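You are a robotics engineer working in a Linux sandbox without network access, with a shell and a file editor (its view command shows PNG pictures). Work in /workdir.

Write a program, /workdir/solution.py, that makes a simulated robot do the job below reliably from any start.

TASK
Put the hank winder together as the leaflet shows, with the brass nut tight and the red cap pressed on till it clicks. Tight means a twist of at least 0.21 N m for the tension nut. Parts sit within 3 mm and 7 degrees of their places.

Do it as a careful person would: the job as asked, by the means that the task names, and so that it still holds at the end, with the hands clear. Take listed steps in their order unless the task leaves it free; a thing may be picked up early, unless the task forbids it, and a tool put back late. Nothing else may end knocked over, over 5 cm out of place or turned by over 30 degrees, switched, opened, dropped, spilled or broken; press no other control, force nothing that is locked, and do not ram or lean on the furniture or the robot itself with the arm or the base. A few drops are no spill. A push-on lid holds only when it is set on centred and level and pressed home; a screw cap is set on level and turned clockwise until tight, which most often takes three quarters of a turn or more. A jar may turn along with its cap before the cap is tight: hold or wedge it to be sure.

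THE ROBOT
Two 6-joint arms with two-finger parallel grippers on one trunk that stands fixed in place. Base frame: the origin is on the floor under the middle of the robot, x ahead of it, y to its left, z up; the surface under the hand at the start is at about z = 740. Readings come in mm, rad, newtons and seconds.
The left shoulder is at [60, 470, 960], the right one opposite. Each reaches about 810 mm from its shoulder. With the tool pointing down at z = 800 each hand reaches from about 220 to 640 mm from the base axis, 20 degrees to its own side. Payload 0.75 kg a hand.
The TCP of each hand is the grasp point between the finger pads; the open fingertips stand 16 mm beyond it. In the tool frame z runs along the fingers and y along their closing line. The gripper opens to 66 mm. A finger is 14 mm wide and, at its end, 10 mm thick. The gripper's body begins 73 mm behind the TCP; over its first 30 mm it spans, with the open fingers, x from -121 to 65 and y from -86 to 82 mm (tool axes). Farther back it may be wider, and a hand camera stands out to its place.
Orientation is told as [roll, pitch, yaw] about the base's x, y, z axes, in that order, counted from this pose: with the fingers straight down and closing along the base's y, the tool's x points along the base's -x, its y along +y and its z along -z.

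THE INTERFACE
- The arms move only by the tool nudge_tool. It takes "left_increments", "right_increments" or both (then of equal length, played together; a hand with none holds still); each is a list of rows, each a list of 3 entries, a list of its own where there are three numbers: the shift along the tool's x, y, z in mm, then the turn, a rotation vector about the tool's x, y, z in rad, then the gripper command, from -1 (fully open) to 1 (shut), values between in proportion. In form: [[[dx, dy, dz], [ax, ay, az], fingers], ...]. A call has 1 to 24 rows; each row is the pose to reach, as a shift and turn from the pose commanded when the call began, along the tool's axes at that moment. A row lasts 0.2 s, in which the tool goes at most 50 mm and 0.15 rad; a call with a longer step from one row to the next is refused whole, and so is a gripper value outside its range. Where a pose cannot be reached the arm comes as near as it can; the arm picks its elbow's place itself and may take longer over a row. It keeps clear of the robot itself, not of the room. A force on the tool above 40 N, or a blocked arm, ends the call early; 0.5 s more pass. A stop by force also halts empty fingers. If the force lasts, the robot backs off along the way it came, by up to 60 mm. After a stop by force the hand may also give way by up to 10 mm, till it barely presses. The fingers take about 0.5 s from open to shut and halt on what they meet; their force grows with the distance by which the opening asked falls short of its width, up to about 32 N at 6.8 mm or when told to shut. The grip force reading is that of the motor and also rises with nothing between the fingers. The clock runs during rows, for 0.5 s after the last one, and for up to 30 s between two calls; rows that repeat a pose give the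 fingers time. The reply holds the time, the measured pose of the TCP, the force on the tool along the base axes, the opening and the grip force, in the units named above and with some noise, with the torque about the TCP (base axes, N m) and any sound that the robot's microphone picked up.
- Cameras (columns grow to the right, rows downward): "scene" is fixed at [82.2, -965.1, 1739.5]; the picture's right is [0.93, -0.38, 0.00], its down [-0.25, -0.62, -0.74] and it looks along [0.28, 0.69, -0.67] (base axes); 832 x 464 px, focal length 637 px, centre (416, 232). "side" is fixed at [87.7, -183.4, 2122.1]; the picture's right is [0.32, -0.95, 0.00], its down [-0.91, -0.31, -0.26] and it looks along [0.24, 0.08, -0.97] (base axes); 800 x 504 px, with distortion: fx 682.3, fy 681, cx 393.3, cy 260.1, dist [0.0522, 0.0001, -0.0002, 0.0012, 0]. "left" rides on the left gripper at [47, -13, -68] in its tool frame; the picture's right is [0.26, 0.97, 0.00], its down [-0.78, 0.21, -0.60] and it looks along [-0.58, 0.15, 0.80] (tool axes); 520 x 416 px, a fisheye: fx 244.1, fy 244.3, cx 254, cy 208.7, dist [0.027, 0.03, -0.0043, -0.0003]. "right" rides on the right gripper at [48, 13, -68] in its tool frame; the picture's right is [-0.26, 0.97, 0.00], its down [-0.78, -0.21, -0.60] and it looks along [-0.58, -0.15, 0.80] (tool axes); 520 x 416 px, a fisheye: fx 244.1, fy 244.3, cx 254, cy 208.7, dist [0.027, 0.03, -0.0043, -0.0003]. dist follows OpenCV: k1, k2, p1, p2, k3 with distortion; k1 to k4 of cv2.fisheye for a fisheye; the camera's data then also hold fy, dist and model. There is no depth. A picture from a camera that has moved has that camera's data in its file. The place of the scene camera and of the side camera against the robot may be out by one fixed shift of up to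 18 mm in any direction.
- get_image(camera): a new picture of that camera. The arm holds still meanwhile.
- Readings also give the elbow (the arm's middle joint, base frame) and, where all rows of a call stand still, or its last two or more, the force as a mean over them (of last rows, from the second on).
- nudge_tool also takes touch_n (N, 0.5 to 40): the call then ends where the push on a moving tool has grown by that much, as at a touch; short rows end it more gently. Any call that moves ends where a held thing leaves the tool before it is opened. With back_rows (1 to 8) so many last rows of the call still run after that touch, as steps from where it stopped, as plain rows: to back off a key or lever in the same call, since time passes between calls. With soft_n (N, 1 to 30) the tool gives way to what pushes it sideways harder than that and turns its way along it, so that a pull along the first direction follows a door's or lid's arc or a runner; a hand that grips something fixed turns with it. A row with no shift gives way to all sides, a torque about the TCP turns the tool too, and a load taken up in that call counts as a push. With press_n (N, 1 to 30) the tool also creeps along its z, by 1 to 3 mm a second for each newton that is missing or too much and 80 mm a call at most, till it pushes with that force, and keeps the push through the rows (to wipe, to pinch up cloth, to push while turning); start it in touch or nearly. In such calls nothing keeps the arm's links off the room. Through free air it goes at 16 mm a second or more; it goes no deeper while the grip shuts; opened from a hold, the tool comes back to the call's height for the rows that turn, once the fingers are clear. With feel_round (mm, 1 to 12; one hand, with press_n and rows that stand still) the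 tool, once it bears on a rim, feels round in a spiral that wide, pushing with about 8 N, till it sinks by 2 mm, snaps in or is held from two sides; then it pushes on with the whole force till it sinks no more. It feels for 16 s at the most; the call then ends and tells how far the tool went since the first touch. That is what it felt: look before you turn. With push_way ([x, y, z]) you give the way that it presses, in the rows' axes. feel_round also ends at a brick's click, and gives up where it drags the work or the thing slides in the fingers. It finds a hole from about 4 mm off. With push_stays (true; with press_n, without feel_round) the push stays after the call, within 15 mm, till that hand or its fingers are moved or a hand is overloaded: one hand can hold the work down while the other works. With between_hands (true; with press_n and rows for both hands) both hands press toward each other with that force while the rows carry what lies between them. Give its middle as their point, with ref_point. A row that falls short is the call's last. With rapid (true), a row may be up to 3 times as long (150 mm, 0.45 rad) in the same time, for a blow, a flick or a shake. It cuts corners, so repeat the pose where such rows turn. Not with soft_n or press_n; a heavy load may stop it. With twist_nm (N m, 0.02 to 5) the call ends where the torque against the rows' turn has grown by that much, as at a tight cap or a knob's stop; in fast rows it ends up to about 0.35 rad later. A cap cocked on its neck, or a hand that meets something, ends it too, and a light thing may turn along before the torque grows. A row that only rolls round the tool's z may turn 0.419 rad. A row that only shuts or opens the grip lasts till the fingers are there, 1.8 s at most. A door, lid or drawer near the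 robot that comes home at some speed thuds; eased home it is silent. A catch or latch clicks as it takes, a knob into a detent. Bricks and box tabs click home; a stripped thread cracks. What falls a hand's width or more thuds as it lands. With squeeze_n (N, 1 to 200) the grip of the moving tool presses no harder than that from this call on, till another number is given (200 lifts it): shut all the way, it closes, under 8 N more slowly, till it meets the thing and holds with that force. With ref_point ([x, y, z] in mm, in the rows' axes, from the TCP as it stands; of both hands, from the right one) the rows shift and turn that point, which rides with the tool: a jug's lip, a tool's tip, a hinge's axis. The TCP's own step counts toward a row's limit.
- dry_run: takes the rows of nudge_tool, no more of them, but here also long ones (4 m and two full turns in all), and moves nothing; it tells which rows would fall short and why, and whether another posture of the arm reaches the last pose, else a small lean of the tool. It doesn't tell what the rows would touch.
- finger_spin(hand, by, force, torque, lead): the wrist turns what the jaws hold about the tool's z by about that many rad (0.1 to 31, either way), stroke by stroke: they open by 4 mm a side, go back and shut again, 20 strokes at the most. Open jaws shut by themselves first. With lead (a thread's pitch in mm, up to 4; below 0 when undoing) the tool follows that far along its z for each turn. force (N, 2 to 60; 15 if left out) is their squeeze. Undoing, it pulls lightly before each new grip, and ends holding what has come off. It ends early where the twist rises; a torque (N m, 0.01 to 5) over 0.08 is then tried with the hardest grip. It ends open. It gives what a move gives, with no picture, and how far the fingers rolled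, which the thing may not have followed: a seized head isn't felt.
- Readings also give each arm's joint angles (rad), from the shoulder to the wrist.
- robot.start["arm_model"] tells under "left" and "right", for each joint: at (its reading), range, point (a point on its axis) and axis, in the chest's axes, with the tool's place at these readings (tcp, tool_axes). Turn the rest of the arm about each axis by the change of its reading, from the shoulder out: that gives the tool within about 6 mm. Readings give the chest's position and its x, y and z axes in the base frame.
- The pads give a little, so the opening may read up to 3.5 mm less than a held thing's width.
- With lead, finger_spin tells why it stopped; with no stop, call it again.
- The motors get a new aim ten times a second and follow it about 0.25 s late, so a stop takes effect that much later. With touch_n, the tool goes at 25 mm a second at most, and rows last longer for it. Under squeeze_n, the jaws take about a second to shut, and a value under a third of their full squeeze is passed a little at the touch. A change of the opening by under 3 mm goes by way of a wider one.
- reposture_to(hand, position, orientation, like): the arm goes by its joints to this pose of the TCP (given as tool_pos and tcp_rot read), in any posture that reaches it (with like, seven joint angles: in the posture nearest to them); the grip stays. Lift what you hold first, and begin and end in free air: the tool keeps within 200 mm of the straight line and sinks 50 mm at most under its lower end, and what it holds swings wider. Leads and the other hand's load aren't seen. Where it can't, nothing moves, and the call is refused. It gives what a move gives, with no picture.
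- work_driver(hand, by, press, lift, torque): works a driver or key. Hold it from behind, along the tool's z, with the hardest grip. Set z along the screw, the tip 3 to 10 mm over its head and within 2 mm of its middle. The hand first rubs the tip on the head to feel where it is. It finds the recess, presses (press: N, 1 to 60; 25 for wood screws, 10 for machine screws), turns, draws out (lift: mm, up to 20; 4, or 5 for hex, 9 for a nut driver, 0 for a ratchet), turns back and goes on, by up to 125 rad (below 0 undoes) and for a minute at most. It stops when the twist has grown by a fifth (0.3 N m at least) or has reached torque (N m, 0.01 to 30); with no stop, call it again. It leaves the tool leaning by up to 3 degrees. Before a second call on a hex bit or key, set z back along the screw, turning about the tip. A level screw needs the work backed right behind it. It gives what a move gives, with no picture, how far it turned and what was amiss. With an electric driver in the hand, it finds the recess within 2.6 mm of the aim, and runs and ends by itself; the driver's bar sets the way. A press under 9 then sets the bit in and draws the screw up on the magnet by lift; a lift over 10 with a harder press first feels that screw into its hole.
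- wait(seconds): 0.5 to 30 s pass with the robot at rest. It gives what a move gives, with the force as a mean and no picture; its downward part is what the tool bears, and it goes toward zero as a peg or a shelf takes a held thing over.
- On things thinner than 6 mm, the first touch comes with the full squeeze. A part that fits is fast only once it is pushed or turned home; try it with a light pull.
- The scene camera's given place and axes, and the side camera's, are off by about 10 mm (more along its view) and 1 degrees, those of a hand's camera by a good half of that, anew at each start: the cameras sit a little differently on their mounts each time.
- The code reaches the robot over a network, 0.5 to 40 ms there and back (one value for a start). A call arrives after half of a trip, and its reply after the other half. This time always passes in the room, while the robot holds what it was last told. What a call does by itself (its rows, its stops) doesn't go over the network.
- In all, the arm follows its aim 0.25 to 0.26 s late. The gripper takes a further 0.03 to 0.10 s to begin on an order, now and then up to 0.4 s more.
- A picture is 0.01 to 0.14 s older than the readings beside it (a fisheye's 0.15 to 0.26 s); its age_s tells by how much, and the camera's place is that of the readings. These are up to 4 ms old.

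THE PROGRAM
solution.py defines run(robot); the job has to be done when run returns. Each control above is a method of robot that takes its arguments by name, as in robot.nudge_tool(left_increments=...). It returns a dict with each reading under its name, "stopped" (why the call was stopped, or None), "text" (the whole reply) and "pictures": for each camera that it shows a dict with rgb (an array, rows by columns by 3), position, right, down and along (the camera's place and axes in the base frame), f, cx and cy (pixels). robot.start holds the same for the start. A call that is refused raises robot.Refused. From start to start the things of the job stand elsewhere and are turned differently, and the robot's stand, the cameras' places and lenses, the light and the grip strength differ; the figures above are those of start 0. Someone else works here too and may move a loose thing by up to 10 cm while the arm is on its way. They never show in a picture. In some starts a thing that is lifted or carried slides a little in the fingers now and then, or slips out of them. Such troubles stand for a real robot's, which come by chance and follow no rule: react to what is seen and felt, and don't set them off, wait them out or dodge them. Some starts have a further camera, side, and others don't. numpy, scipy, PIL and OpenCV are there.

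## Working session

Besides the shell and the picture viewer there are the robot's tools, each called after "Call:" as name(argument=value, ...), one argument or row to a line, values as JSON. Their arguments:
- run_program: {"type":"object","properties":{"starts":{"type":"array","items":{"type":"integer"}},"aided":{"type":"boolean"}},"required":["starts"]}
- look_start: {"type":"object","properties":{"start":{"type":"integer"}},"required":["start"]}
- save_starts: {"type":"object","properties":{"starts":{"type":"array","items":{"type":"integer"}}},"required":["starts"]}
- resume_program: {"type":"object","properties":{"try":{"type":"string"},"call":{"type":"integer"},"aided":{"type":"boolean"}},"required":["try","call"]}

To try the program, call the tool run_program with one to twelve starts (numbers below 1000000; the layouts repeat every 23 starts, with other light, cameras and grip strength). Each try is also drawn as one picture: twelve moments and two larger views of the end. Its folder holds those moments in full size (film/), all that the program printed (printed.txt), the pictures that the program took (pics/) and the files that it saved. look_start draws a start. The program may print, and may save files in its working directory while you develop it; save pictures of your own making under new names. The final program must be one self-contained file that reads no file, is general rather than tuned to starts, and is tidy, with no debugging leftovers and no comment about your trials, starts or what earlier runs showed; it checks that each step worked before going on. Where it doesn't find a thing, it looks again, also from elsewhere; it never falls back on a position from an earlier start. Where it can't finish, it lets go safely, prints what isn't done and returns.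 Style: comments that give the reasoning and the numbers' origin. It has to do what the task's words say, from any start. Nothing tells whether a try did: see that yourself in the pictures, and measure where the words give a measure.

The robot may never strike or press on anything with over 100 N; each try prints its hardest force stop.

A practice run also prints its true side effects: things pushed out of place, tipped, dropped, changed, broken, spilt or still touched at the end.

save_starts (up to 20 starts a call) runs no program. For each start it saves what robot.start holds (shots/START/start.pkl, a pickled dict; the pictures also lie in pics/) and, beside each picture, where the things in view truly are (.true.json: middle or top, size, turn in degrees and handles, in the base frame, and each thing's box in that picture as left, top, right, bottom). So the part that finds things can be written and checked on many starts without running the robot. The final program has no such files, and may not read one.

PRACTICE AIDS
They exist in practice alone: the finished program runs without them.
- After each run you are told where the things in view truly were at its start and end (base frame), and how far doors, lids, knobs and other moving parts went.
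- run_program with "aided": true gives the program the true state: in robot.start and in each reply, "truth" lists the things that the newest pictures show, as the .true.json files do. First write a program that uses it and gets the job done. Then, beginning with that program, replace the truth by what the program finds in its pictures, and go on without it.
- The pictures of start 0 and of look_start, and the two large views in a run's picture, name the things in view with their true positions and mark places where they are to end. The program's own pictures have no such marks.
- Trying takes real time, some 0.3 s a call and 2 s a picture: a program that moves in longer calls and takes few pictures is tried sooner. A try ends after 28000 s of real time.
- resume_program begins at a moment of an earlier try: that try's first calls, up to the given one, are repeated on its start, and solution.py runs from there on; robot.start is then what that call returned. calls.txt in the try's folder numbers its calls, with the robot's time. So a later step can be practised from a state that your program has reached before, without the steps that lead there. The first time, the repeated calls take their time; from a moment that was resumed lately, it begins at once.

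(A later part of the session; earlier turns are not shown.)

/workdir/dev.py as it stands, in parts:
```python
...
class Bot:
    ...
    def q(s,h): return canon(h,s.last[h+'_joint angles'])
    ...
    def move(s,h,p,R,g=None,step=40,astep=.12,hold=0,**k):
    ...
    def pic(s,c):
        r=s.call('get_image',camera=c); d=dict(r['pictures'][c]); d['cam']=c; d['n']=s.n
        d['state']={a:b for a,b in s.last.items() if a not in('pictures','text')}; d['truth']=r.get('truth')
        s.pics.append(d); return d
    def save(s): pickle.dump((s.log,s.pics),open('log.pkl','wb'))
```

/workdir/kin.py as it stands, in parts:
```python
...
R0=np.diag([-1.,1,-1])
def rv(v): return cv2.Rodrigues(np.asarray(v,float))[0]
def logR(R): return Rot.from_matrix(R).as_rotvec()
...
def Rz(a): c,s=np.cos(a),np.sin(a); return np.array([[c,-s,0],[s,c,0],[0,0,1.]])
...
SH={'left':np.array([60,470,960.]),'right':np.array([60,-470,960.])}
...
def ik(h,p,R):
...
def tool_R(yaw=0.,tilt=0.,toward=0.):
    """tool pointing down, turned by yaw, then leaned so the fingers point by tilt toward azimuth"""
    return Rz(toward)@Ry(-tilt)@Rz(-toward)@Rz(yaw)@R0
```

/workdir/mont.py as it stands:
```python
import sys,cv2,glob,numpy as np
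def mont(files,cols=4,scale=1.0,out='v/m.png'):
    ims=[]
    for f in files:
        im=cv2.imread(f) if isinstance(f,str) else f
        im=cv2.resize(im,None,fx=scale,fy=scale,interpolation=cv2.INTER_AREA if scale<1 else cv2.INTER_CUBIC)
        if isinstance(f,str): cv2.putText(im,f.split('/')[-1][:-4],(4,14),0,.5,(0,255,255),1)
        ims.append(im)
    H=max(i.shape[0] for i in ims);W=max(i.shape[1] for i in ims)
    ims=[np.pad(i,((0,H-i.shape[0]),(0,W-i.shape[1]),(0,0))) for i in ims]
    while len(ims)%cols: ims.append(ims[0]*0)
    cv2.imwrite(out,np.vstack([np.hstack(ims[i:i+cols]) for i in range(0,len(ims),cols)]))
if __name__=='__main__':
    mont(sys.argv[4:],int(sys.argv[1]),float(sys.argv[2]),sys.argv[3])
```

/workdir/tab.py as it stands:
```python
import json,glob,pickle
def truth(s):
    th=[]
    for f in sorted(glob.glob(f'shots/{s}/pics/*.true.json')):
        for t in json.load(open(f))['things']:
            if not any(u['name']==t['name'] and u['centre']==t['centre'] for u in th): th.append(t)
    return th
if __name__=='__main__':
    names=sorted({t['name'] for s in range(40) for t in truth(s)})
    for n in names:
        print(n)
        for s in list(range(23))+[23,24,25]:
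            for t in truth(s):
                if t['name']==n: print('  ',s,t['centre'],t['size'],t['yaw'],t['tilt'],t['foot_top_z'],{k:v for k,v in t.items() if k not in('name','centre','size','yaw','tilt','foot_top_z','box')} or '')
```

View /workdir/v/m.png

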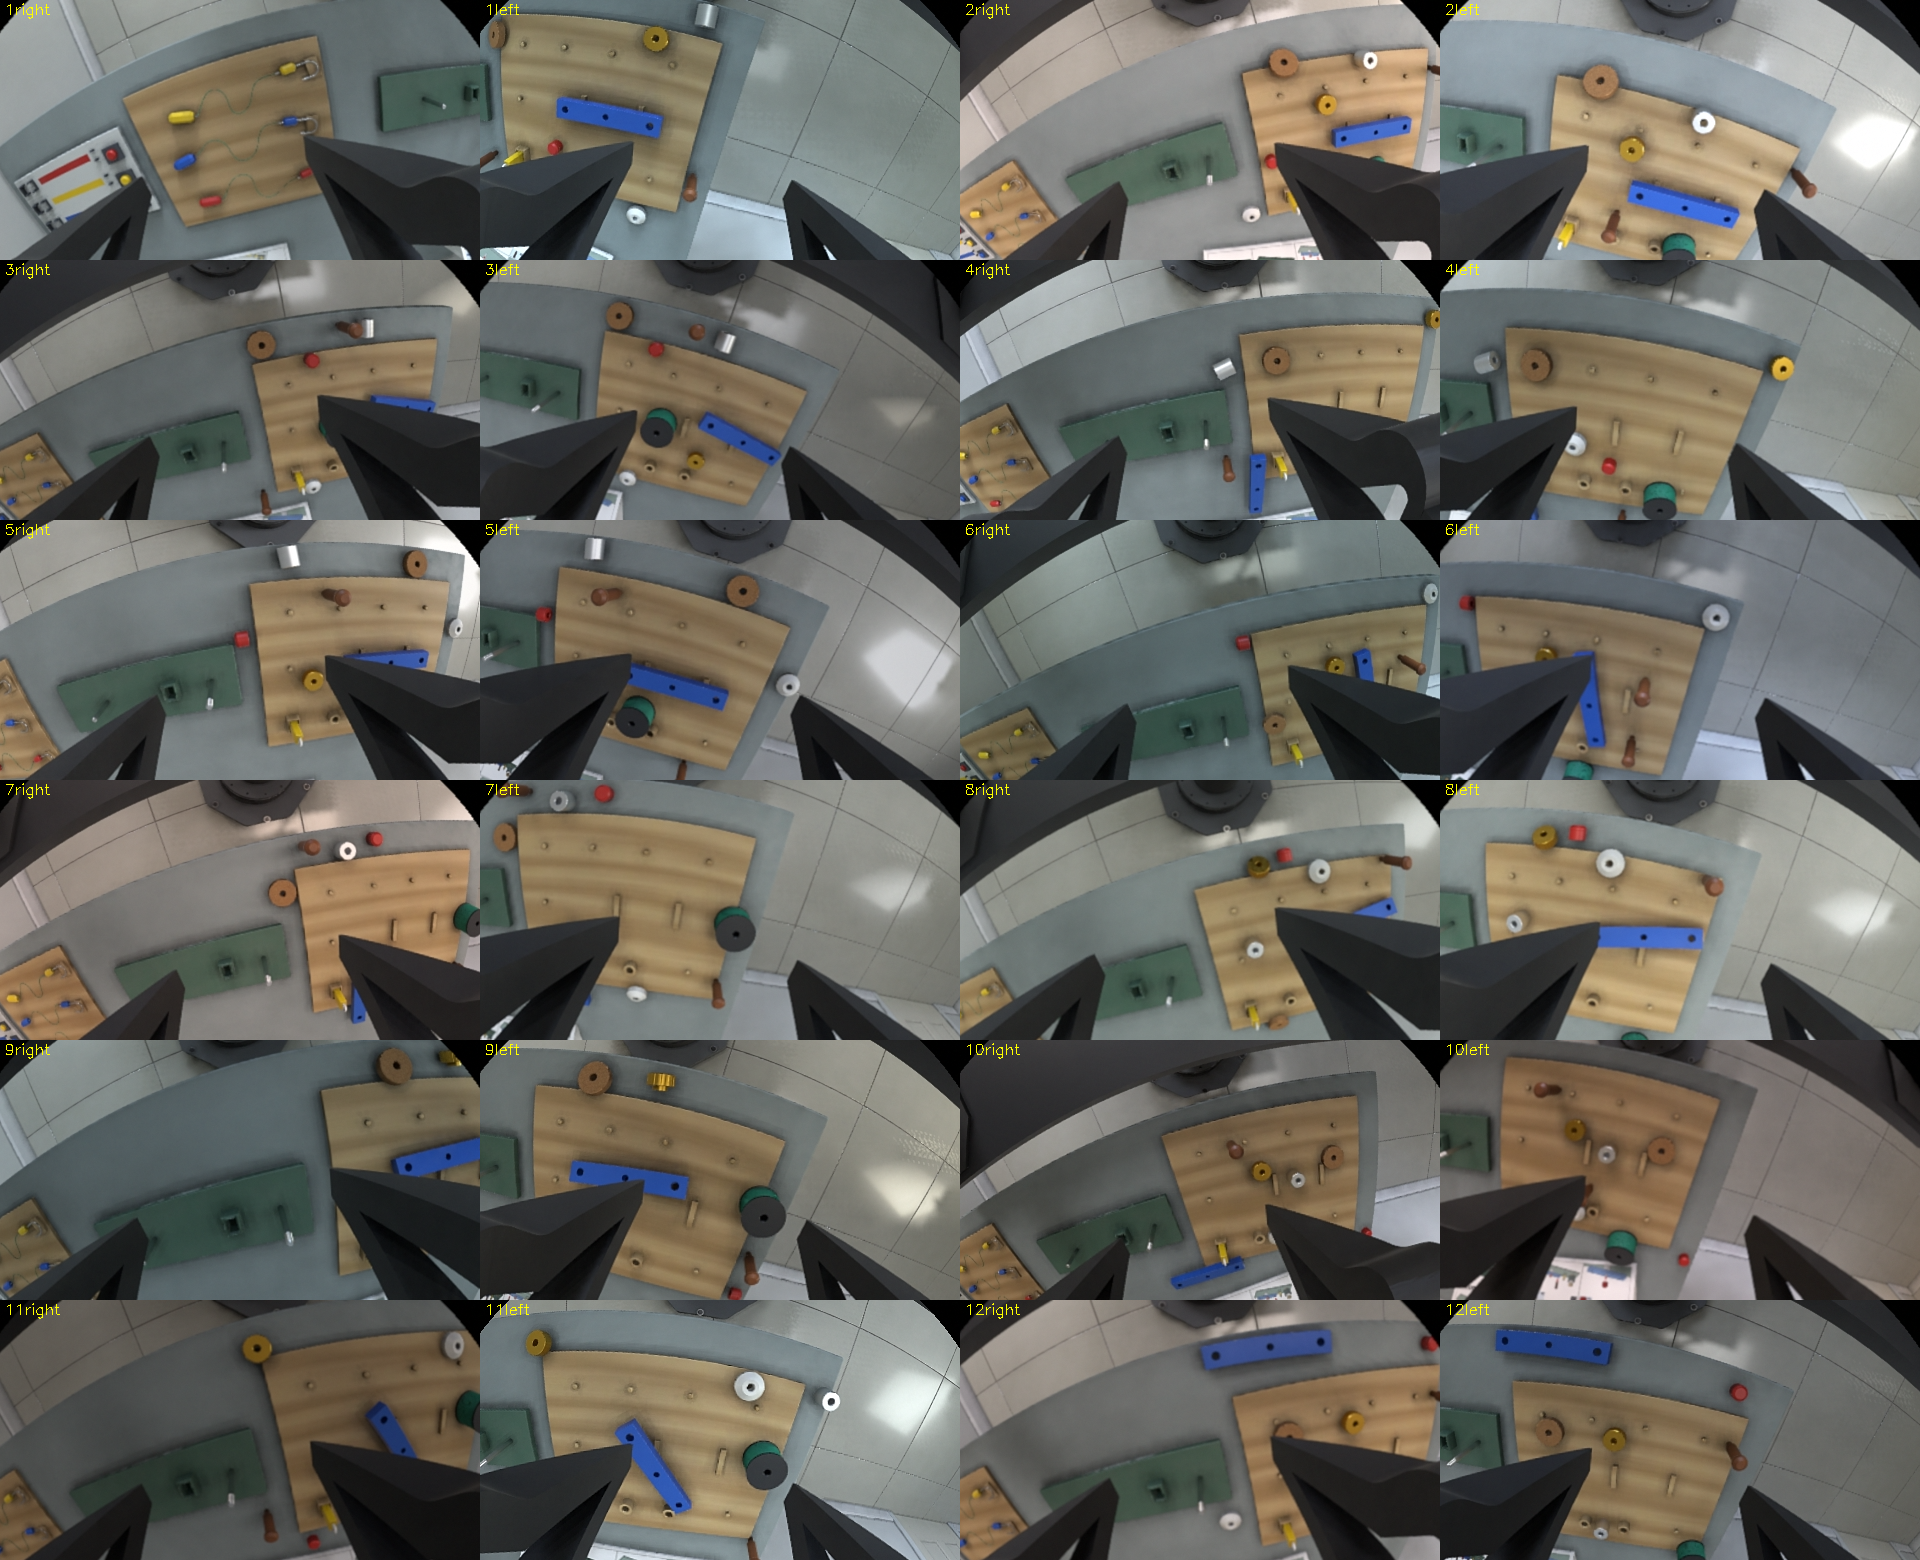

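```bash
cd /workdir; cat > solution.py <<'E'
import sys
sys.path.insert(0,'/workdir')
from dev import *
def run(robot):
    b=Bot(robot); d=np.radians
    rng=np.random.default_rng(int(robot.start['left_tool_pos'][0]*10))
    park={'left':[250,470,1050],'right':[250,-470,1050]}
    for h,o in (('right','left'),('left','right')):
        b.move(o,park[o],tool_R(),hold=1)
        s=1 if h=='left' else -1
        b.move(h,[380,s*120,950],tool_R(0,d(10),0),hold=1)
        for g in (-1,-.5,0,.5,1):
            b.move(h,*b.cmd[h],g=g,hold=3); b.pic(h)
        b.g[h]=-1
        n=0
        while n<28:
            p=np.array([rng.uniform(280,540),rng.uniform(-60,300) if h=='left' else rng.uniform(-380,80),rng.uniform(870,1000)])
            az=np.arctan2(p[1]-SH[h][1],p[0]-SH[h][0])
            tilt=rng.uniform(-15,35); tw=az+d(rng.uniform(-50,50)); yaw=tw+d(rng.uniform(-100,100))
            R=tool_R(yaw,d(tilt),tw); q=ik(h,p,R)
            if q is None or q[2]<.45 or q[4]<.35 or abs(q[5])>2.7: continue
            ok=all((lambda q: q is not None and q[4]>.25 and abs(q[5])<2.8)(ik(h,b.cmd[h][0]*(1-t)+p*t,b.cmd[h][1]@rv(t*logR(b.cmd[h][1].T@R)))) for t in np.linspace(0,1,20))
            if not ok or p[0]-121*R[0,0]>640: continue
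            n+=1
            r=b.move(h,p,R,hold=2); b.pic(h)
            if n%4==0:
                b.move(h,p+rng.normal(0,8,3),R@rv(rng.normal(0,.02,3)),hold=2); b.pic(h)
        b.move(h,[330,s*300,1000],tool_R(),hold=1)
    b.save()
E
```

```text
(no output)
```

Call:
run_program(
  starts=[2,9,12,19],
  aided=true,
)

```text
start 2: the program ran to its end; ended at 230 s after 172 calls; force stops 0; side effects: none; picture: runs/006_start2/film.png
truly, at the start (base frame, mm): cork drag washer middle [344.0, -1.0, 754.0], turned -108.0 degrees; feed spool middle [572.0, 161.0, 769.0], turned 95.0 degrees; tension cone middle [611.0, -104.0, 748.0], turned 69.0 degrees; line guide middle [576.0, -24.0, 782.0], turned -92.0 degrees; arm bush middle [358.0, 130.0, 763.0], turned -2.0 degrees; winding arm middle [480.0, 144.0, 765.0], turned -92.0 degrees; hank peg middle [531.0, 49.0, 782.0], turned -140.0 degrees; hank peg middle [390.0, 286.0, 773.0], turned 73.0 degrees; tension nut middle [418.0, 55.0, 758.0], turned -78.0 degrees; spindle cap middle [497.0, -48.0, 758.0], turned -54.0 degrees; winder parts board middle [489.0, 103.0, 752.0], turned -92.0 degrees; winder base middle [460.0, -265.0, 787.0], turned -90.0 degrees
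truly, at the end (base frame, mm): cork drag washer middle [344.0, -1.0, 754.0], turned -108.0 degrees; feed spool middle [572.0, 161.0, 769.0], turned 95.0 degrees; tension cone middle [611.0, -104.0, 748.0], turned 69.0 degrees; line guide middle [576.0, -24.0, 782.0], turned -92.0 degrees; arm bush middle [358.0, 130.0, 763.0], turned -2.0 degrees; winding arm middle [480.0, 144.0, 765.0], turned -92.0 degrees; hank peg middle [531.0, 49.0, 782.0], turned -140.0 degrees; hank peg middle [390.0, 286.0, 773.0], turned 73.0 degrees; tension nut middle [418.0, 55.0, 758.0], turned -78.0 degrees; spindle cap middle [497.0, -48.0, 758.0], turned -54.0 degrees; yellow beaded hook middle [377.0, -558.0, 756.0], turned -82.0 degrees; winder parts board middle [489.0, 103.0, 752.0], turned -92.0 degrees; blue beaded hook middle [463.0, -575.0, 756.0], turned -96.0 degrees; winder base middle [460.0, -265.0, 787.0], turned -90.0 degrees; blue rig braid middle [471.0, -678.0, 750.0]; rig parts board middle [470.0, -675.0, 747.0], turned -90.0 degrees

start 9: the program ran to its end; ended at 251 s after 175 calls; force stops 0; side effects: none; picture: runs/006_start9/film.png
truly, at the start (base frame, mm): cork drag washer middle [314.0, 118.0, 751.0], turned 62.0 degrees; feed spool middle [422.0, 364.0, 769.0], turned 101.0 degrees; tension cone middle [694.0, 241.0, 748.0], turned 111.0 degrees; line guide middle [560.0, 70.0, 782.0], turned -90.0 degrees; arm bush middle [517.0, 125.0, 763.0], turned -161.0 degrees; winding arm middle [431.0, 186.0, 762.0], turned 95.0 degrees; hank peg middle [506.0, 380.0, 773.0], turned -113.0 degrees; hank peg middle [592.0, 112.0, 782.0], turned 6.0 degrees; tension nut middle [305.0, 203.0, 755.0], turned 97.0 degrees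; spindle cap middle [586.0, 386.0, 751.0], turned 176.0 degrees; winder base middle [460.0, -165.0, 787.0], turned -90.0 degrees; winder parts board middle [470.0, 195.0, 752.0], turned -90.0 degrees
truly, at the end (base frame, mm): cork drag washer middle [314.0, 118.0, 751.0], turned 62.0 degrees; feed spool middle [422.0, 364.0, 769.0], turned 101.0 degrees; tension cone middle [694.0, 241.0, 748.0], turned 111.0 degrees; line guide middle [560.0, 70.0, 782.0], turned -90.0 degrees; arm bush middle [517.0, 125.0, 763.0], turned -161.0 degrees; winding arm middle [431.0, 186.0, 762.0], turned 95.0 degrees; hank peg middle [506.0, 380.0, 773.0], turned -113.0 degrees; hank peg middle [592.0, 112.0, 782.0], turned 6.0 degrees; tension nut middle [305.0, 203.0, 755.0], turned 97.0 degrees; spindle cap middle [586.0, 386.0, 751.0], turned 176.0 degrees; winder parts board middle [470.0, 195.0, 752.0], turned -90.0 degrees; yellow beaded hook middle [377.0, -458.0, 756.0], turned -82.0 degrees; yellow rig braid middle [390.0, -563.0, 750.0]; blue beaded hook middle [462.0, -476.0, 756.0], turned -96.0 degrees; yellow lead weight middle [396.0, -647.0, 757.0], turned -104.0 degrees; blue rig braid middle [470.0, -578.0, 750.0]

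start 12: the program ran to its end; ended at 234 s after 169 calls; force stops 0; side effects: none; picture: runs/006_start12/film.png
truly, at the start (base frame, mm): cork drag washer middle [423.0, -17.0, 755.0], turned -105.0 degrees; feed spool middle [615.0, 253.0, 769.0], turned -25.0 degrees; tension cone middle [559.0, -121.0, 748.0], turned 15.0 degrees; line guide middle [585.0, -28.0, 782.0], turned -87.0 degrees; arm bush middle [585.0, 79.0, 763.0], turned -153.0 degrees; winding arm middle [303.0, -27.0, 748.0], turned -91.0 degrees; hank peg middle [387.0, 241.0, 782.0], turned -166.0 degrees; hank peg middle [497.0, -11.0, 782.0], turned -79.0 degrees; tension nut middle [415.0, 80.0, 758.0], turned 103.0 degrees; spindle cap middle [311.0, 227.0, 749.0], turned -61.0 degrees; winder base middle [460.0, -265.0, 787.0], turned -90.0 degrees; winder parts board middle [490.0, 93.0, 752.0], turned -87.0 degrees
truly, at the end (base frame, mm): cork drag washer middle [423.0, -17.0, 755.0], turned -105.0 degrees; feed spool middle [615.0, 253.0, 769.0], turned -25.0 degrees; tension cone middle [559.0, -121.0, 748.0], turned 15.0 degrees; line guide middle [585.0, -28.0, 782.0], turned -87.0 degrees; arm bush middle [585.0, 79.0, 763.0], turned -153.0 degrees; winding arm middle [303.0, -27.0, 748.0], turned -91.0 degrees; hank peg middle [387.0, 241.0, 782.0], turned -166.0 degrees; hank peg middle [497.0, -11.0, 782.0], turned -79.0 degrees; tension nut middle [415.0, 80.0, 758.0], turned 103.0 degrees; spindle cap middle [311.0, 227.0, 749.0], turned -61.0 degrees; yellow beaded hook middle [377.0, -558.0, 756.0], turned -82.0 degrees; winder parts board middle [490.0, 93.0, 752.0], turned -87.0 degrees; blue beaded hook middle [462.0, -576.0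, 756.0], turned -96.0 degrees; yellow rig braid middle [390.0, -663.0, 750.0]; winder base middle [460.0, -265.0, 787.0], turned -90.0 degrees; blue rig braid middle [470.0, -678.0, 750.0]

start 19: the program ran to its end; ended at 223 s after 170 calls; force stops 0; side effects: none; picture: runs/006_start19/film.png
truly, at the start (base frame, mm): cork drag washer middle [520.0, -17.0, 752.0], turned -112.0 degrees; feed spool middle [640.0, 296.0, 760.0], turned 12.0 degrees; tension cone middle [373.0, 89.0, 757.0], turned -53.0 degrees; line guide middle [495.0, 37.0, 782.0], turned -88.0 degrees; arm bush middle [289.0, 3.0, 763.0], turned 130.0 degrees; winding arm middle [387.0, 236.0, 765.0], turned 90.0 degrees; hank peg middle [276.0, 337.0, 773.0], turned -162.0 degrees; hank peg middle [594.0, 202.0, 773.0], turned -15.0 degrees; tension nut middle [608.0, 78.0, 749.0], turned 84.0 degrees; spindle cap middle [336.0, -68.0, 749.0], turned -178.0 degrees; winder base middle [410.0, -215.0, 787.0], turned -90.0 degrees; winder parts board middle [400.0, 159.0, 752.0], turned -88.0 degrees
truly, at the end (base frame, mm): cork drag washer middle [520.0, -17.0, 752.0], turned -112.0 degrees; feed spool middle [640.0, 296.0, 760.0], turned 12.0 degrees; tension cone middle [373.0, 89.0, 757.0], turned -53.0 degrees; line guide middle [495.0, 37.0, 782.0], turned -88.0 degrees; arm bush middle [289.0, 3.0, 763.0], turned 130.0 degrees; winding arm middle [387.0, 236.0, 765.0], turned 90.0 degrees; hank peg middle [276.0, 337.0, 773.0], turned -162.0 degrees; hank peg middle [594.0, 202.0, 773.0], turned -15.0 degrees; tension nut middle [608.0, 78.0, 749.0], turned 84.0 degrees; spindle cap middle [336.0, -68.0, 749.0], turned -178.0 degrees; winder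 parts board middle [400.0, 159.0, 752.0], turned -88.0 degrees; yellow beaded hook middle [327.0, -508.0, 756.0], turned -82.0 degrees; blue beaded hook middle [412.0, -526.0, 756.0], turned -96.0 degrees; yellow rig braid middle [340.0, -613.0, 750.0]; blue rig braid middle [420.0, -628.0, 750.0]; rig parts board middle [420.0, -625.0, 747.0], turned -90.0 degrees
```

```bash
cd /workdir; ls runs; ls -l --time-style=full-iso runs/*/solution.py runs/*/printed.txt runs/*/film.png
```

```text
003_start22
004_start0
005_start0
006_start12
006_start19
006_start2
006_start9
-rw-r--r-- 1 agent agent  801212 1970-01-01 00:00:00.000000000 +0000 runs/004_start0/film.png
-rw-r--r-- 1 agent agent    4954 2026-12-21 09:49:59.101171793 +0000 runs/004_start0/printed.txt
-rw-r--r-- 1 agent agent     933 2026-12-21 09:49:52.887170889 +0000 runs/004_start0/solution.py
-rw-r--r-- 1 agent agent 1118918 1970-01-01 00:00:00.000000000 +0000 runs/005_start0/film.png
-rw-r--r-- 1 agent agent    3294 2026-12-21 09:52:24.853176816 +0000 runs/005_start0/printed.txt
-rw-r--r-- 1 agent agent    1035 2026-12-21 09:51:10.861062076 +0000 runs/005_start0/solution.py
-rw-r--r-- 1 agent agent 1311389 1970-01-01 00:00:00.000000000 +0000 runs/006_start12/film.png
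-rw-r--r-- 1 agent agent       0 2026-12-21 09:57:46.993724001 +0000 runs/006_start12/printed.txt
-rw-r--r-- 1 agent agent    1435 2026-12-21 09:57:45.625728247 +0000 runs/006_start12/solution.py
-rw-r--r-- 1 agent agent 1239391 1970-01-01 00:00:00.000000000 +0000 runs/006_start19/film.png
-rw-r--r-- 1 agent agent       0 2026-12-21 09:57:46.179935492 +0000 runs/006_start19/printed.txt
-rw-r--r-- 1 agent agent    1435 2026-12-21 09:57:44.904456677 +0000 runs/006_start19/solution.py
-rw-r--r-- 1 agent agent 1325656 1970-01-01 00:00:00.000000000 +0000 runs/006_start2/film.png
-rw-r--r-- 1 agent agent       0 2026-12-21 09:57:45.737283460 +0000 runs/006_start2/printed.txt
-rw-r--r-- 1 agent agent    1435 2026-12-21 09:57:44.346035271 +0000 runs/006_start2/solution.py
-rw-r--r-- 1 agent agent 1298213 1970-01-01 00:00:00.000000000 +0000 runs/006_start9/film.png
-rw-r--r-- 1 agent agent       0 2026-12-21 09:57:49.243266122 +0000 runs/006_start9/printed.txt
-rw-r--r-- 1 agent agent    1435 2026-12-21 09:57:47.927538099 +0000 runs/006_start9/solution.py
```

```bash
cd /workdir; cat > colstat.py <<'E'
import json,cv2,numpy as np,pickle,collections
np.set_printoptions(precision=2,suppress=True,linewidth=160)
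def rays(p,uv):
    x=(uv[...,0]-p['cx'])/p['f']; y=(uv[...,1]-p['cy'])/p.get('fy',p['f'])
    rd=np.hypot(x,y)+1e-9; th=rd.copy(); k=p['dist']
    for _ in range(6):
        t2=th*th; th=rd/(1+t2*(k[0]+t2*(k[1]+t2*(k[2]+t2*k[3]))))
    return np.stack([x/rd*np.sin(th),y/rd*np.sin(th),np.cos(th)],-1)@np.array([p['right'],p['down'],p['along']])
out=collections.defaultdict(list)
for s in range(40):
    d=pickle.load(open(f'shots/{s}/start.pkl','rb'))
    for h in('left','right'):
        p=d['pictures'][h]; im=cv2.GaussianBlur(p['rgb'].astype(np.float32),(0,0),1)+1
        uv=np.stack(np.meshgrid(np.arange(520),np.arange(416)),-1).astype(float); r=rays(p,uv)
        P=p['position']+r*((740-p['position'][2])/r[...,2])[...,None]
        lg=np.log(im); ab=np.stack([lg[...,0]-lg[...,1],lg[...,1]-lg[...,2]],-1); L=im.mean(-1)
        m=(r[...,2]<0)&(P[...,0]>290)&(P[...,0]<640)&(P[...,1]>-480)&(P[...,1]<220)&(L>70)&(L<190)&(np.abs(ab+[.08,0]).max(-1)<.17)
        ref=np.median(im[m],0)
        w=np.log(im/ref); f=np.stack([w[...,0]-w[...,1],w[...,1]-w[...,2],np.log((im/ref).mean(-1))],-1)
        out['table'].append([np.log(ref[0]/ref[1]),np.log(ref[1]/ref[2]),ref.mean(),m.sum()])
        for t in json.load(open(f'shots/{s}/pics/000_{h}.true.json'))['things']:
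            l,tp,rr,b=t['box']; 
            if rr-l<10 or b-tp<10: continue
            c=f[tp:b,l:rr]; H,W=c.shape[:2]; c=c[H//5:H-H//5,W//5:W-W//5].reshape(-1,3); c=c[c[:,2]>-.75]
            if len(c)>20: out[t['name']].append(np.median(c,0))
for k,v in out.items():
    v=np.array(v); print(k,len(v),*[np.percentile(v[:,i],[5,25,50,75,95]) for i in range(v.shape[1])])
E
python3 colstat.py
```

```text
Traceback (most recent call last):
  File "/workdir/colstat.py", line 22, in <module>
    l,tp,rr,b=t['box'];
              ~^^^^^^^
KeyError: 'box'
```

```bash
cd /workdir; sed -i "s/l,tp,rr,b=t\['box'\]; /l,tp,rr,b=t.get('box',[0,0,0,0])/" colstat.py; python3 colstat.py
```

```text
table 80 [-0.14 -0.1  -0.07 -0.06 -0.01] [-0.07 -0.03 -0.    0.02  0.03] [ 92.81 103.09 112.64 120.38 137.82] [ 8489.6  15675.25 22857.   31424.5  37415.25]
cork drag washer 67 [0.33 0.35 0.36 0.36 0.37] [0.36 0.38 0.39 0.4  0.4 ] [-0.24 -0.18 -0.14 -0.1  -0.03]
line guide 37 [0.21 0.22 0.22 0.23 0.25] [0.86 0.99 1.05 1.12 1.24] [-0.11 -0.03  0.01  0.12  0.21]
arm bush 61 [0.03 0.05 0.06 0.07 0.13] [-0.02 -0.    0.01  0.02  0.07] [0.01 0.11 0.28 0.41 0.55]
winding arm 71 [-0.52 -0.43 -0.34 -0.14  0.07] [-0.7  -0.66 -0.61 -0.48 -0.03] [-0.27 -0.22 -0.17 -0.13 -0.05]
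hank peg 109 [0.09 0.31 0.4  0.43 0.46] [0.03 0.18 0.25 0.3  0.34] [-0.49 -0.43 -0.37 -0.23  0.02]
spindle cap 60 [0.9  1.   1.09 1.16 1.2 ] [0.01 0.03 0.05 0.07 0.12] [-0.38 -0.33 -0.29 -0.24 -0.14]
feed spool 55 [-0.91 -0.81 -0.18  0.05  0.08] [-0.04 -0.01  0.08  0.15  0.2 ] [-0.69 -0.64 -0.55 -0.45 -0.18]
tension cone 61 [0.04 0.05 0.06 0.07 0.07] [-0.01  0.    0.01  0.02  0.03] [0.25 0.35 0.43 0.51 0.62]
tension nut 63 [0.27 0.29 0.31 0.32 0.34] [0.78 0.99 1.04 1.09 1.15] [-0.51 -0.3  -0.15 -0.04  0.18]
winder parts board 55 [0.21 0.22 0.22 0.23 0.24] [0.27 0.29 0.3  0.31 0.32] [-0.05  0.    0.03  0.09  0.18]
yellow rig braid 1 [0.24 0.24 0.24 0.24 0.24] [0.32 0.32 0.32 0.32 0.32] [0.01 0.01 0.01 0.01 0.01]
yellow lead weight 1 [0.23 0.23 0.23 0.23 0.23] [1.2 1.2 1.2 1.2 1.2] [0.23 0.23 0.23 0.23 0.23]
yellow beaded hook 1 [0.23 0.23 0.23 0.23 0.23] [0.32 0.32 0.32 0.32 0.32] [-0.22 -0.22 -0.22 -0.22 -0.22]
blue beaded hook 1 [0.21 0.21 0.21 0.21 0.21] [0.2 0.2 0.2 0.2 0.2] [-0.34 -0.34 -0.34 -0.34 -0.34]
blue rig braid 1 [0.25 0.25 0.25 0.25 0.25] [0.32 0.32 0.32 0.32 0.32] [0.05 0.05 0.05 0.05 0.05]
winder base 37 [-0.22 -0.2  -0.2  -0.19 -0.18] [0.12 0.13 0.13 0.14 0.14] [-0.47 -0.43 -0.42 -0.38 -0.33]
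winder leaflet 8 [0.03 0.05 0.06 0.06 0.06] [-0.04 -0.02 -0.01 -0.01 -0.01] [0.52 0.57 0.6  0.65 0.74]
```

```bash
cd /workdir; cat > vis.py <<'E'
import numpy as np, cv2
from kin import *
TABLE=740.
COL={'table':(0,0),'wood':(.22,.30),'base':(-.20,.13)}
class View:
    def __init__(s,p,white=None):
        s.p=p; s.k=np.array(p['dist']); s.f=np.array([p['f'],p['fy']]); s.c=np.array([p['cx'],p['cy']])
        R=np.array([p['right'],p['down'],p['along']]).T; u,_,v=np.linalg.svd(R); s.R0=u@v; s.t0=np.array(p['position'])
        s.R,s.t=s.R0.copy(),s.t0.copy(); s.rgb=p['rgb']
        s.white=s.find_white() if white is None else white
    @property
    def im(s): return (s.rgb.astype(np.float32)+1)/s.white.astype(np.float32)
    def find_white(s):
        im=cv2.GaussianBlur(s.rgb.astype(np.float32),(0,0),1)[::4,::4]+1
        uv=np.stack(np.meshgrid(np.arange(0,520,4),np.arange(0,416,4)),-1).astype(float); r=s.rays(uv)
        P=s.t+r*((740-s.t[2])/r[...,2])[...,None]
        lg=np.log(im); ab=np.stack([lg[...,0]-lg[...,1],lg[...,1]-lg[...,2]],-1); L=im.mean(-1)
        m=(r[...,2]<0)&(P[...,0]>290)&(P[...,0]<640)&(P[...,1]>-480)&(P[...,1]<220)&(L>70)&(L<190)&(np.abs(ab+[.08,0]).max(-1)<.17)
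        s.nwhite=m.sum()
        return np.median(im[m],0) if m.sum() else np.ones(3)*110
    def rays(s,uv):
        xy=(np.asarray(uv,float)-s.c)/s.f; rd=np.linalg.norm(xy,axis=-1)+1e-9; th=rd.copy(); k=s.k
        for _ in range(6):
            t2=th*th; th=rd/(1+t2*(k[0]+t2*(k[1]+t2*(k[2]+t2*k[3]))))
        return np.concatenate([xy*(np.sin(th)/rd)[...,None],np.cos(th)[...,None]],-1)@s.R.T
    def projc(s,X):
        r=np.hypot(X[...,0],X[...,1])+1e-9; th=np.arctan2(r,X[...,2]); t2=th*th; k=s.k
        return X[...,:2]*(th*(1+t2*(k[0]+t2*(k[1]+t2*(k[2]+t2*k[3]))))/r)[...,None]*s.f+s.c
    def proj(s,P): return s.projc((np.asarray(P,float)-s.t)@s.R)
    def inside(s,uv,m=4):
        return (uv[...,0]>m)&(uv[...,0]<519-m)&(uv[...,1]>m)&(uv[...,1]<415-m)&(np.linalg.norm(uv-s.c,axis=-1)<272-m)
def chroma(c):
    l=np.log(np.maximum(c,1e-3)); return np.stack([l[...,0]-l[...,1],l[...,1]-l[...,2]],-1)
def rgb_of(ab): v=np.exp([ab[0],0,-ab[1]]); return v/v.mean()
def profiles(im,uv,n,ss):
    t=np.stack([-n[:,1],n[:,0]],-1); out=0
    for o in(-2,-1,0,1,2):
        m=(uv[:,None]+n[:,None]*ss[None,:,None]+o*t[:,None]).astype(np.float32)
        out=out+cv2.remap(im,m,None,cv2.INTER_LINEAR,borderMode=cv2.BORDER_REPLICATE)
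    return out/5
def find_edges(im,uv,n,cin,cout,reach,contact):
    step=.5; ss=np.arange(-reach-5,reach+5.01,step); C=profiles(im,uv,n,ss); ab=chroma(C); L=C.mean(-1)
    cin,cout=np.array(cin),np.array(cout); d2=np.sum((cin-cout)**2)
    mi=np.exp(-np.sum((ab-cin)**2,-1)/(.3*d2))*(L>.25); mo=np.exp(-np.sum((ab-cout)**2,-1)/(.3*d2))*(L>.45)*(L<1.5)
    box=lambda m:cv2.blur(m.astype(np.float32),(5,1))
    K=7; sc=box(mi)[:,:-2*K]*box(mo)[:,2*K:]; s2=ss[K:-K]
    a,b=rgb_of(cin),rgb_of(cout); w=(a/b-1); w=(w-w.mean())/b
    x=C@w/(a@w); x=np.where(contact[:,None],x/L,x/L[:,[L.shape[1]//2]])
    g=-cv2.GaussianBlur(np.gradient(x,step,axis=1).astype(np.float32),(0,0),1.5,sigmaY=1e-3)[:,K:-K]
    tot=sc*np.clip(g,0,.3)*np.exp(-.5*(s2/reach)**2)
    i=np.clip(tot.argmax(1),3,len(s2)-4); r=np.arange(len(uv))
    for _ in range(2): i=i+(g[r,i+1]>g[r,i])*1-(g[r,i-1]>g[r,i])*1
    den=g[r,i-1]-2*g[r,i]+g[r,i+1]; fr=np.clip(.5*(g[r,i-1]-g[r,i+1])/np.minimum(den,-1e-6),-1,1)
    return s2[i]+fr*step,(sc[r,i]>.3)&(g[r,i]>.08)
def plate_samples(v,pose,size,gap=6.):
    """silhouette of a flat box: far top edges and near bottom edges"""
    Rp=Rz(pose[2]); c=np.array([pose[0],pose[1],TABLE]); e=Rp.T@(v.t-c); P=[];T=[];K=[];I=[]
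    for j,(ax,sg) in enumerate(((0,1),(0,-1),(1,1),(1,-1))):
        near=sg*e[ax]>size[ax]/2; u=np.arange(-size[1-ax]/2+5,size[1-ax]/2-4,gap)
        p=np.zeros((len(u),3)); p[:,ax]=sg*size[ax]/2; p[:,1-ax]=u; p[:,2]=0 if near else size[2]
        o=np.zeros(3); o[ax]=sg
        P.append(p); T.append(np.tile(np.cross([0,0,1],o),(len(u),1))); K.append(np.full(len(u),near)); I.append(np.full(len(u),j))
    return np.vstack(P),np.vstack(T),np.concatenate(K),np.concatenate(I)
def plate_edges(v,im,pose,size,cls,reach):
    Pl,T,K,I=plate_samples(v,pose,size); Rp=Rz(pose[2]); P=Pl@Rp.T+[pose[0],pose[1],TABLE]
    uv=v.proj(P); t=v.proj(P+T@Rp.T)-uv; t/=np.linalg.norm(t,axis=1)[:,None]; n=np.stack([-t[:,1],t[:,0]],-1)
    ok=v.inside(uv)&(((P-v.t)@v.R)[:,2]>0)
    if ok.sum()<2: return None
    Pl,uv,n,K,I=Pl[ok],uv[ok],n[ok],K[ok],I[ok]
    s,ok=find_edges(im,uv,n,COL[cls],COL['table'],reach,K)
    return dict(P=Pl[ok],uv=(uv+n*s[:,None])[ok],n=n[ok],near=K[ok],side=I[ok],cls=cls)
def world(e,pose): return e['P']@Rz(pose[2]).T+[pose[0],pose[1],TABLE]
def cam_jac(v,P,n):
    """d(n.uv)/d(camera shift, camera turn about its centre), world axes"""
    uv=v.proj(P); G=np.stack([((v.proj(P+d*.1)-uv)*n).sum(1)/.1 for d in np.eye(3)],1)
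    return uv,np.hstack([-G,-np.cross(P-v.t,G)])
E
cat > ident1.py <<'E'
import pickle,sys
from vis import *
from tab import truth
from mont import mont
np.set_printoptions(precision=2,suppress=True,linewidth=160)
SIZE={'wood':(280,340,9),'base':(100,310,12)}
def fit(v,poses,sched=((45,12,6),(30,6,6),(16,3,12),(8,1.5,20),(4,.7,20),(3,.5,20))):
    im=v.im
    for reach,sc,sp in sched:
        E=[e for c in poses for e in[plate_edges(v,im,poses[c],SIZE[c],c,reach)] if e is not None and len(e['P'])]
        if not E: return None
        P=np.vstack([world(e,poses[e['cls']]) for e in E]); n=np.vstack([e['n'] for e in E]); m=np.vstack([e['uv'] for e in E])
        for it in range(5):
            uv,J=cam_jac(v,P,n); r=((uv-m)*n).sum(1); w=1/(1+(r/sc)**2)**(2 if reach<10 else 1)/sc**2*.3
            x0=np.r_[v.t-v.t0,logR(v.R@v.R0.T)]; W=np.diag(1/np.r_[[sp]*3,[.07]*3]**2)
            H=J.T@(J*w[:,None]); d=-np.linalg.solve(H+W,J.T@(w*r)+W@x0); v.t=v.t+d[:3]; v.R=rv(d[3:])@v.R
    v.E=E; v.H=H; v.r=r
    return np.sqrt(np.diag(np.linalg.inv(H+W)))
def draw(v,poses):
    o=v.rgb[...,::-1].copy()
    for c in poses:
        Pl=plate_samples(v,poses[c],SIZE[c],3)[0]; P=world({'P':Pl},poses[c])
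        for u in v.proj(P): cv2.circle(o,tuple(int(round(a)) for a in u),0,(0,0,255))
    for e in getattr(v,'E',[]):
        for u in e['uv']: cv2.circle(o,tuple(int(round(a)) for a in u),1,(0,255,0))
    return o
def load(run,s):
    log,pics=pickle.load(open(f'runs/{run}/log.pkl','rb')); th={t['name']:t for t in truth(s)}
    bs=th.get('winder base',{'centre':[460,-365],'yaw':-90}); bd=th['winder parts board']
    poses={'wood':np.r_[bd['centre'][:2],np.radians(bd['yaw']+90)],'base':np.r_[bs['centre'][:2],0.]}
    V=[View(p) for p in pics]
    for h in('left','right'):
        ws=[v.white/v.white.mean() for v in V if v.p['cam']==h and v.nwhite>500]
        if ws:
            w=np.median(ws,0); print(h,w,np.std(ws,0),np.percentile([v.white.mean() for v in V if v.p['cam']==h],[0,25,50,75,100]))
        for v in V:
            if v.p['cam']==h: v.white=w*v.white.mean()
    return log,V,poses
if __name__=='__main__':
    log,V,poses=load(sys.argv[1],int(sys.argv[2])); ims=[]
    for i,v in enumerate(V):
        sd=fit(v,poses)
        if sd is None: continue
        if i%4==0: print(i,v.p['cam'],len(v.r),np.median(abs(v.r)).round(2),v.R0.T@(v.t-v.t0),np.degrees(logR(v.R@v.R0.T)),sd[:3],np.degrees(sd[3:]))
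        ims.append(draw(v,poses))
    mont(ims[4::6][:12],4,.9)
E
python3 ident1.py 006_start2 2
```

```text
left [0.93 1.01 1.06] [0.   0.   0.01] [ 88.54 147.92 154.1  160.31 174.35]
right [1.   1.01 1.  ] [0. 0. 0.] [113.09 139.53 147.02 152.14 166.77]
0 right 209 0.3 [ 6.38 -3.1  -6.74] [-0.21 -2.39 -3.35] [1.77 0.67 1.6 ] [0.11 0.38 0.08]
4 right 231 0.2 [ 6.88 -2.8  -7.46] [-0.35 -2.39 -3.36] [1.56 0.64 1.58] [0.11 0.33 0.07]
8 right 136 0.17 [ 1.13  4.1  -5.95] [-1.39 -0.49 -2.64] [1.61 2.19 1.24] [0.29 0.45 0.14]
12 right 92 0.08 [ 0.47 -2.28 -1.25] [ 0.87 -0.55 -1.88] [3.19 4.34 3.37] [0.84 0.63 0.32]
16 right 218 0.28 [ 2.52 -7.92 -9.4 ] [ 0.19 -1.47 -2.11] [1.26 0.88 0.92] [0.11 0.26 0.09]
20 right 136 0.13 [ 1.64  8.35 -6.1 ] [-1.84 -2.7  -3.44] [1.13 0.83 1.39] [0.15 0.21 0.11]
24 right 139 0.08 [ 1.81 -3.19 -0.76] [-0.94  0.54 -3.21] [0.76 0.75 1.34] [0.19 0.18 0.08]
28 right 182 0.14 [ 4.62 -1.4  -4.03] [-0.68 -1.43 -3.29] [1.51 0.69 1.1 ] [0.16 0.39 0.08]
32 right 163 0.18 [  1.94 -12.62 -10.6 ] [-0.92 -2.03 -3.28] [1.15 2.14 1.18] [0.23 0.26 0.22]
36 right 154 0.1 [ 6.79  4.99 -0.57] [-0.96 -0.92 -3.81] [1.09 0.9  0.99] [0.14 0.21 0.11]
40 left 206 0.09 [ 2.38 -0.44  6.03] [-2.46  0.77 -0.01] [0.6  1.17 0.45] [0.16 0.12 0.09]
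44 left 189 0.07 [3.04 0.1  6.52] [-2.58  0.86 -0.07] [0.83 1.39 0.49] [0.19 0.18 0.09]
48 left 42 0.04 [-2.2  -4.69 -0.18] [-1.09 -0.26  0.26] [8.64 9.95 6.81] [1.75 1.61 0.32]
52 left 92 0.03 [0.72 1.36 6.7 ] [-2.41 -0.26  0.07] [1.27 1.42 0.58] [0.2  0.26 0.14]
56 left 293 0.15 [-2.32 -2.87  7.16] [-1.61  0.57  0.46] [0.69 0.83 0.95] [0.11 0.15 0.07]
60 left 290 0.18 [-0.41 -2.35  7.41] [-1.63  0.96  0.22] [0.66 0.87 0.56] [0.11 0.13 0.06]
64 left 163 0.16 [-0.02 -1.7   6.63] [-0.94  0.12  0.54] [0.71 0.69 1.14] [0.14 0.17 0.06]
68 left 132 0.1 [ 1.5  -2.41  7.35] [-2.16  0.83  0.43] [1.2  1.69 1.86] [0.22 0.33 0.11]
72 left 230 0.17 [-1.68 -1.57  8.73] [-1.13  0.9   0.32] [0.75 0.9  0.75] [0.11 0.14 0.07]
76 left 116 0.04 [ 0.73 -0.21  7.01] [-2.31  0.19  0.48] [2.17 1.69 2.83] [0.32 0.51 0.09]
```

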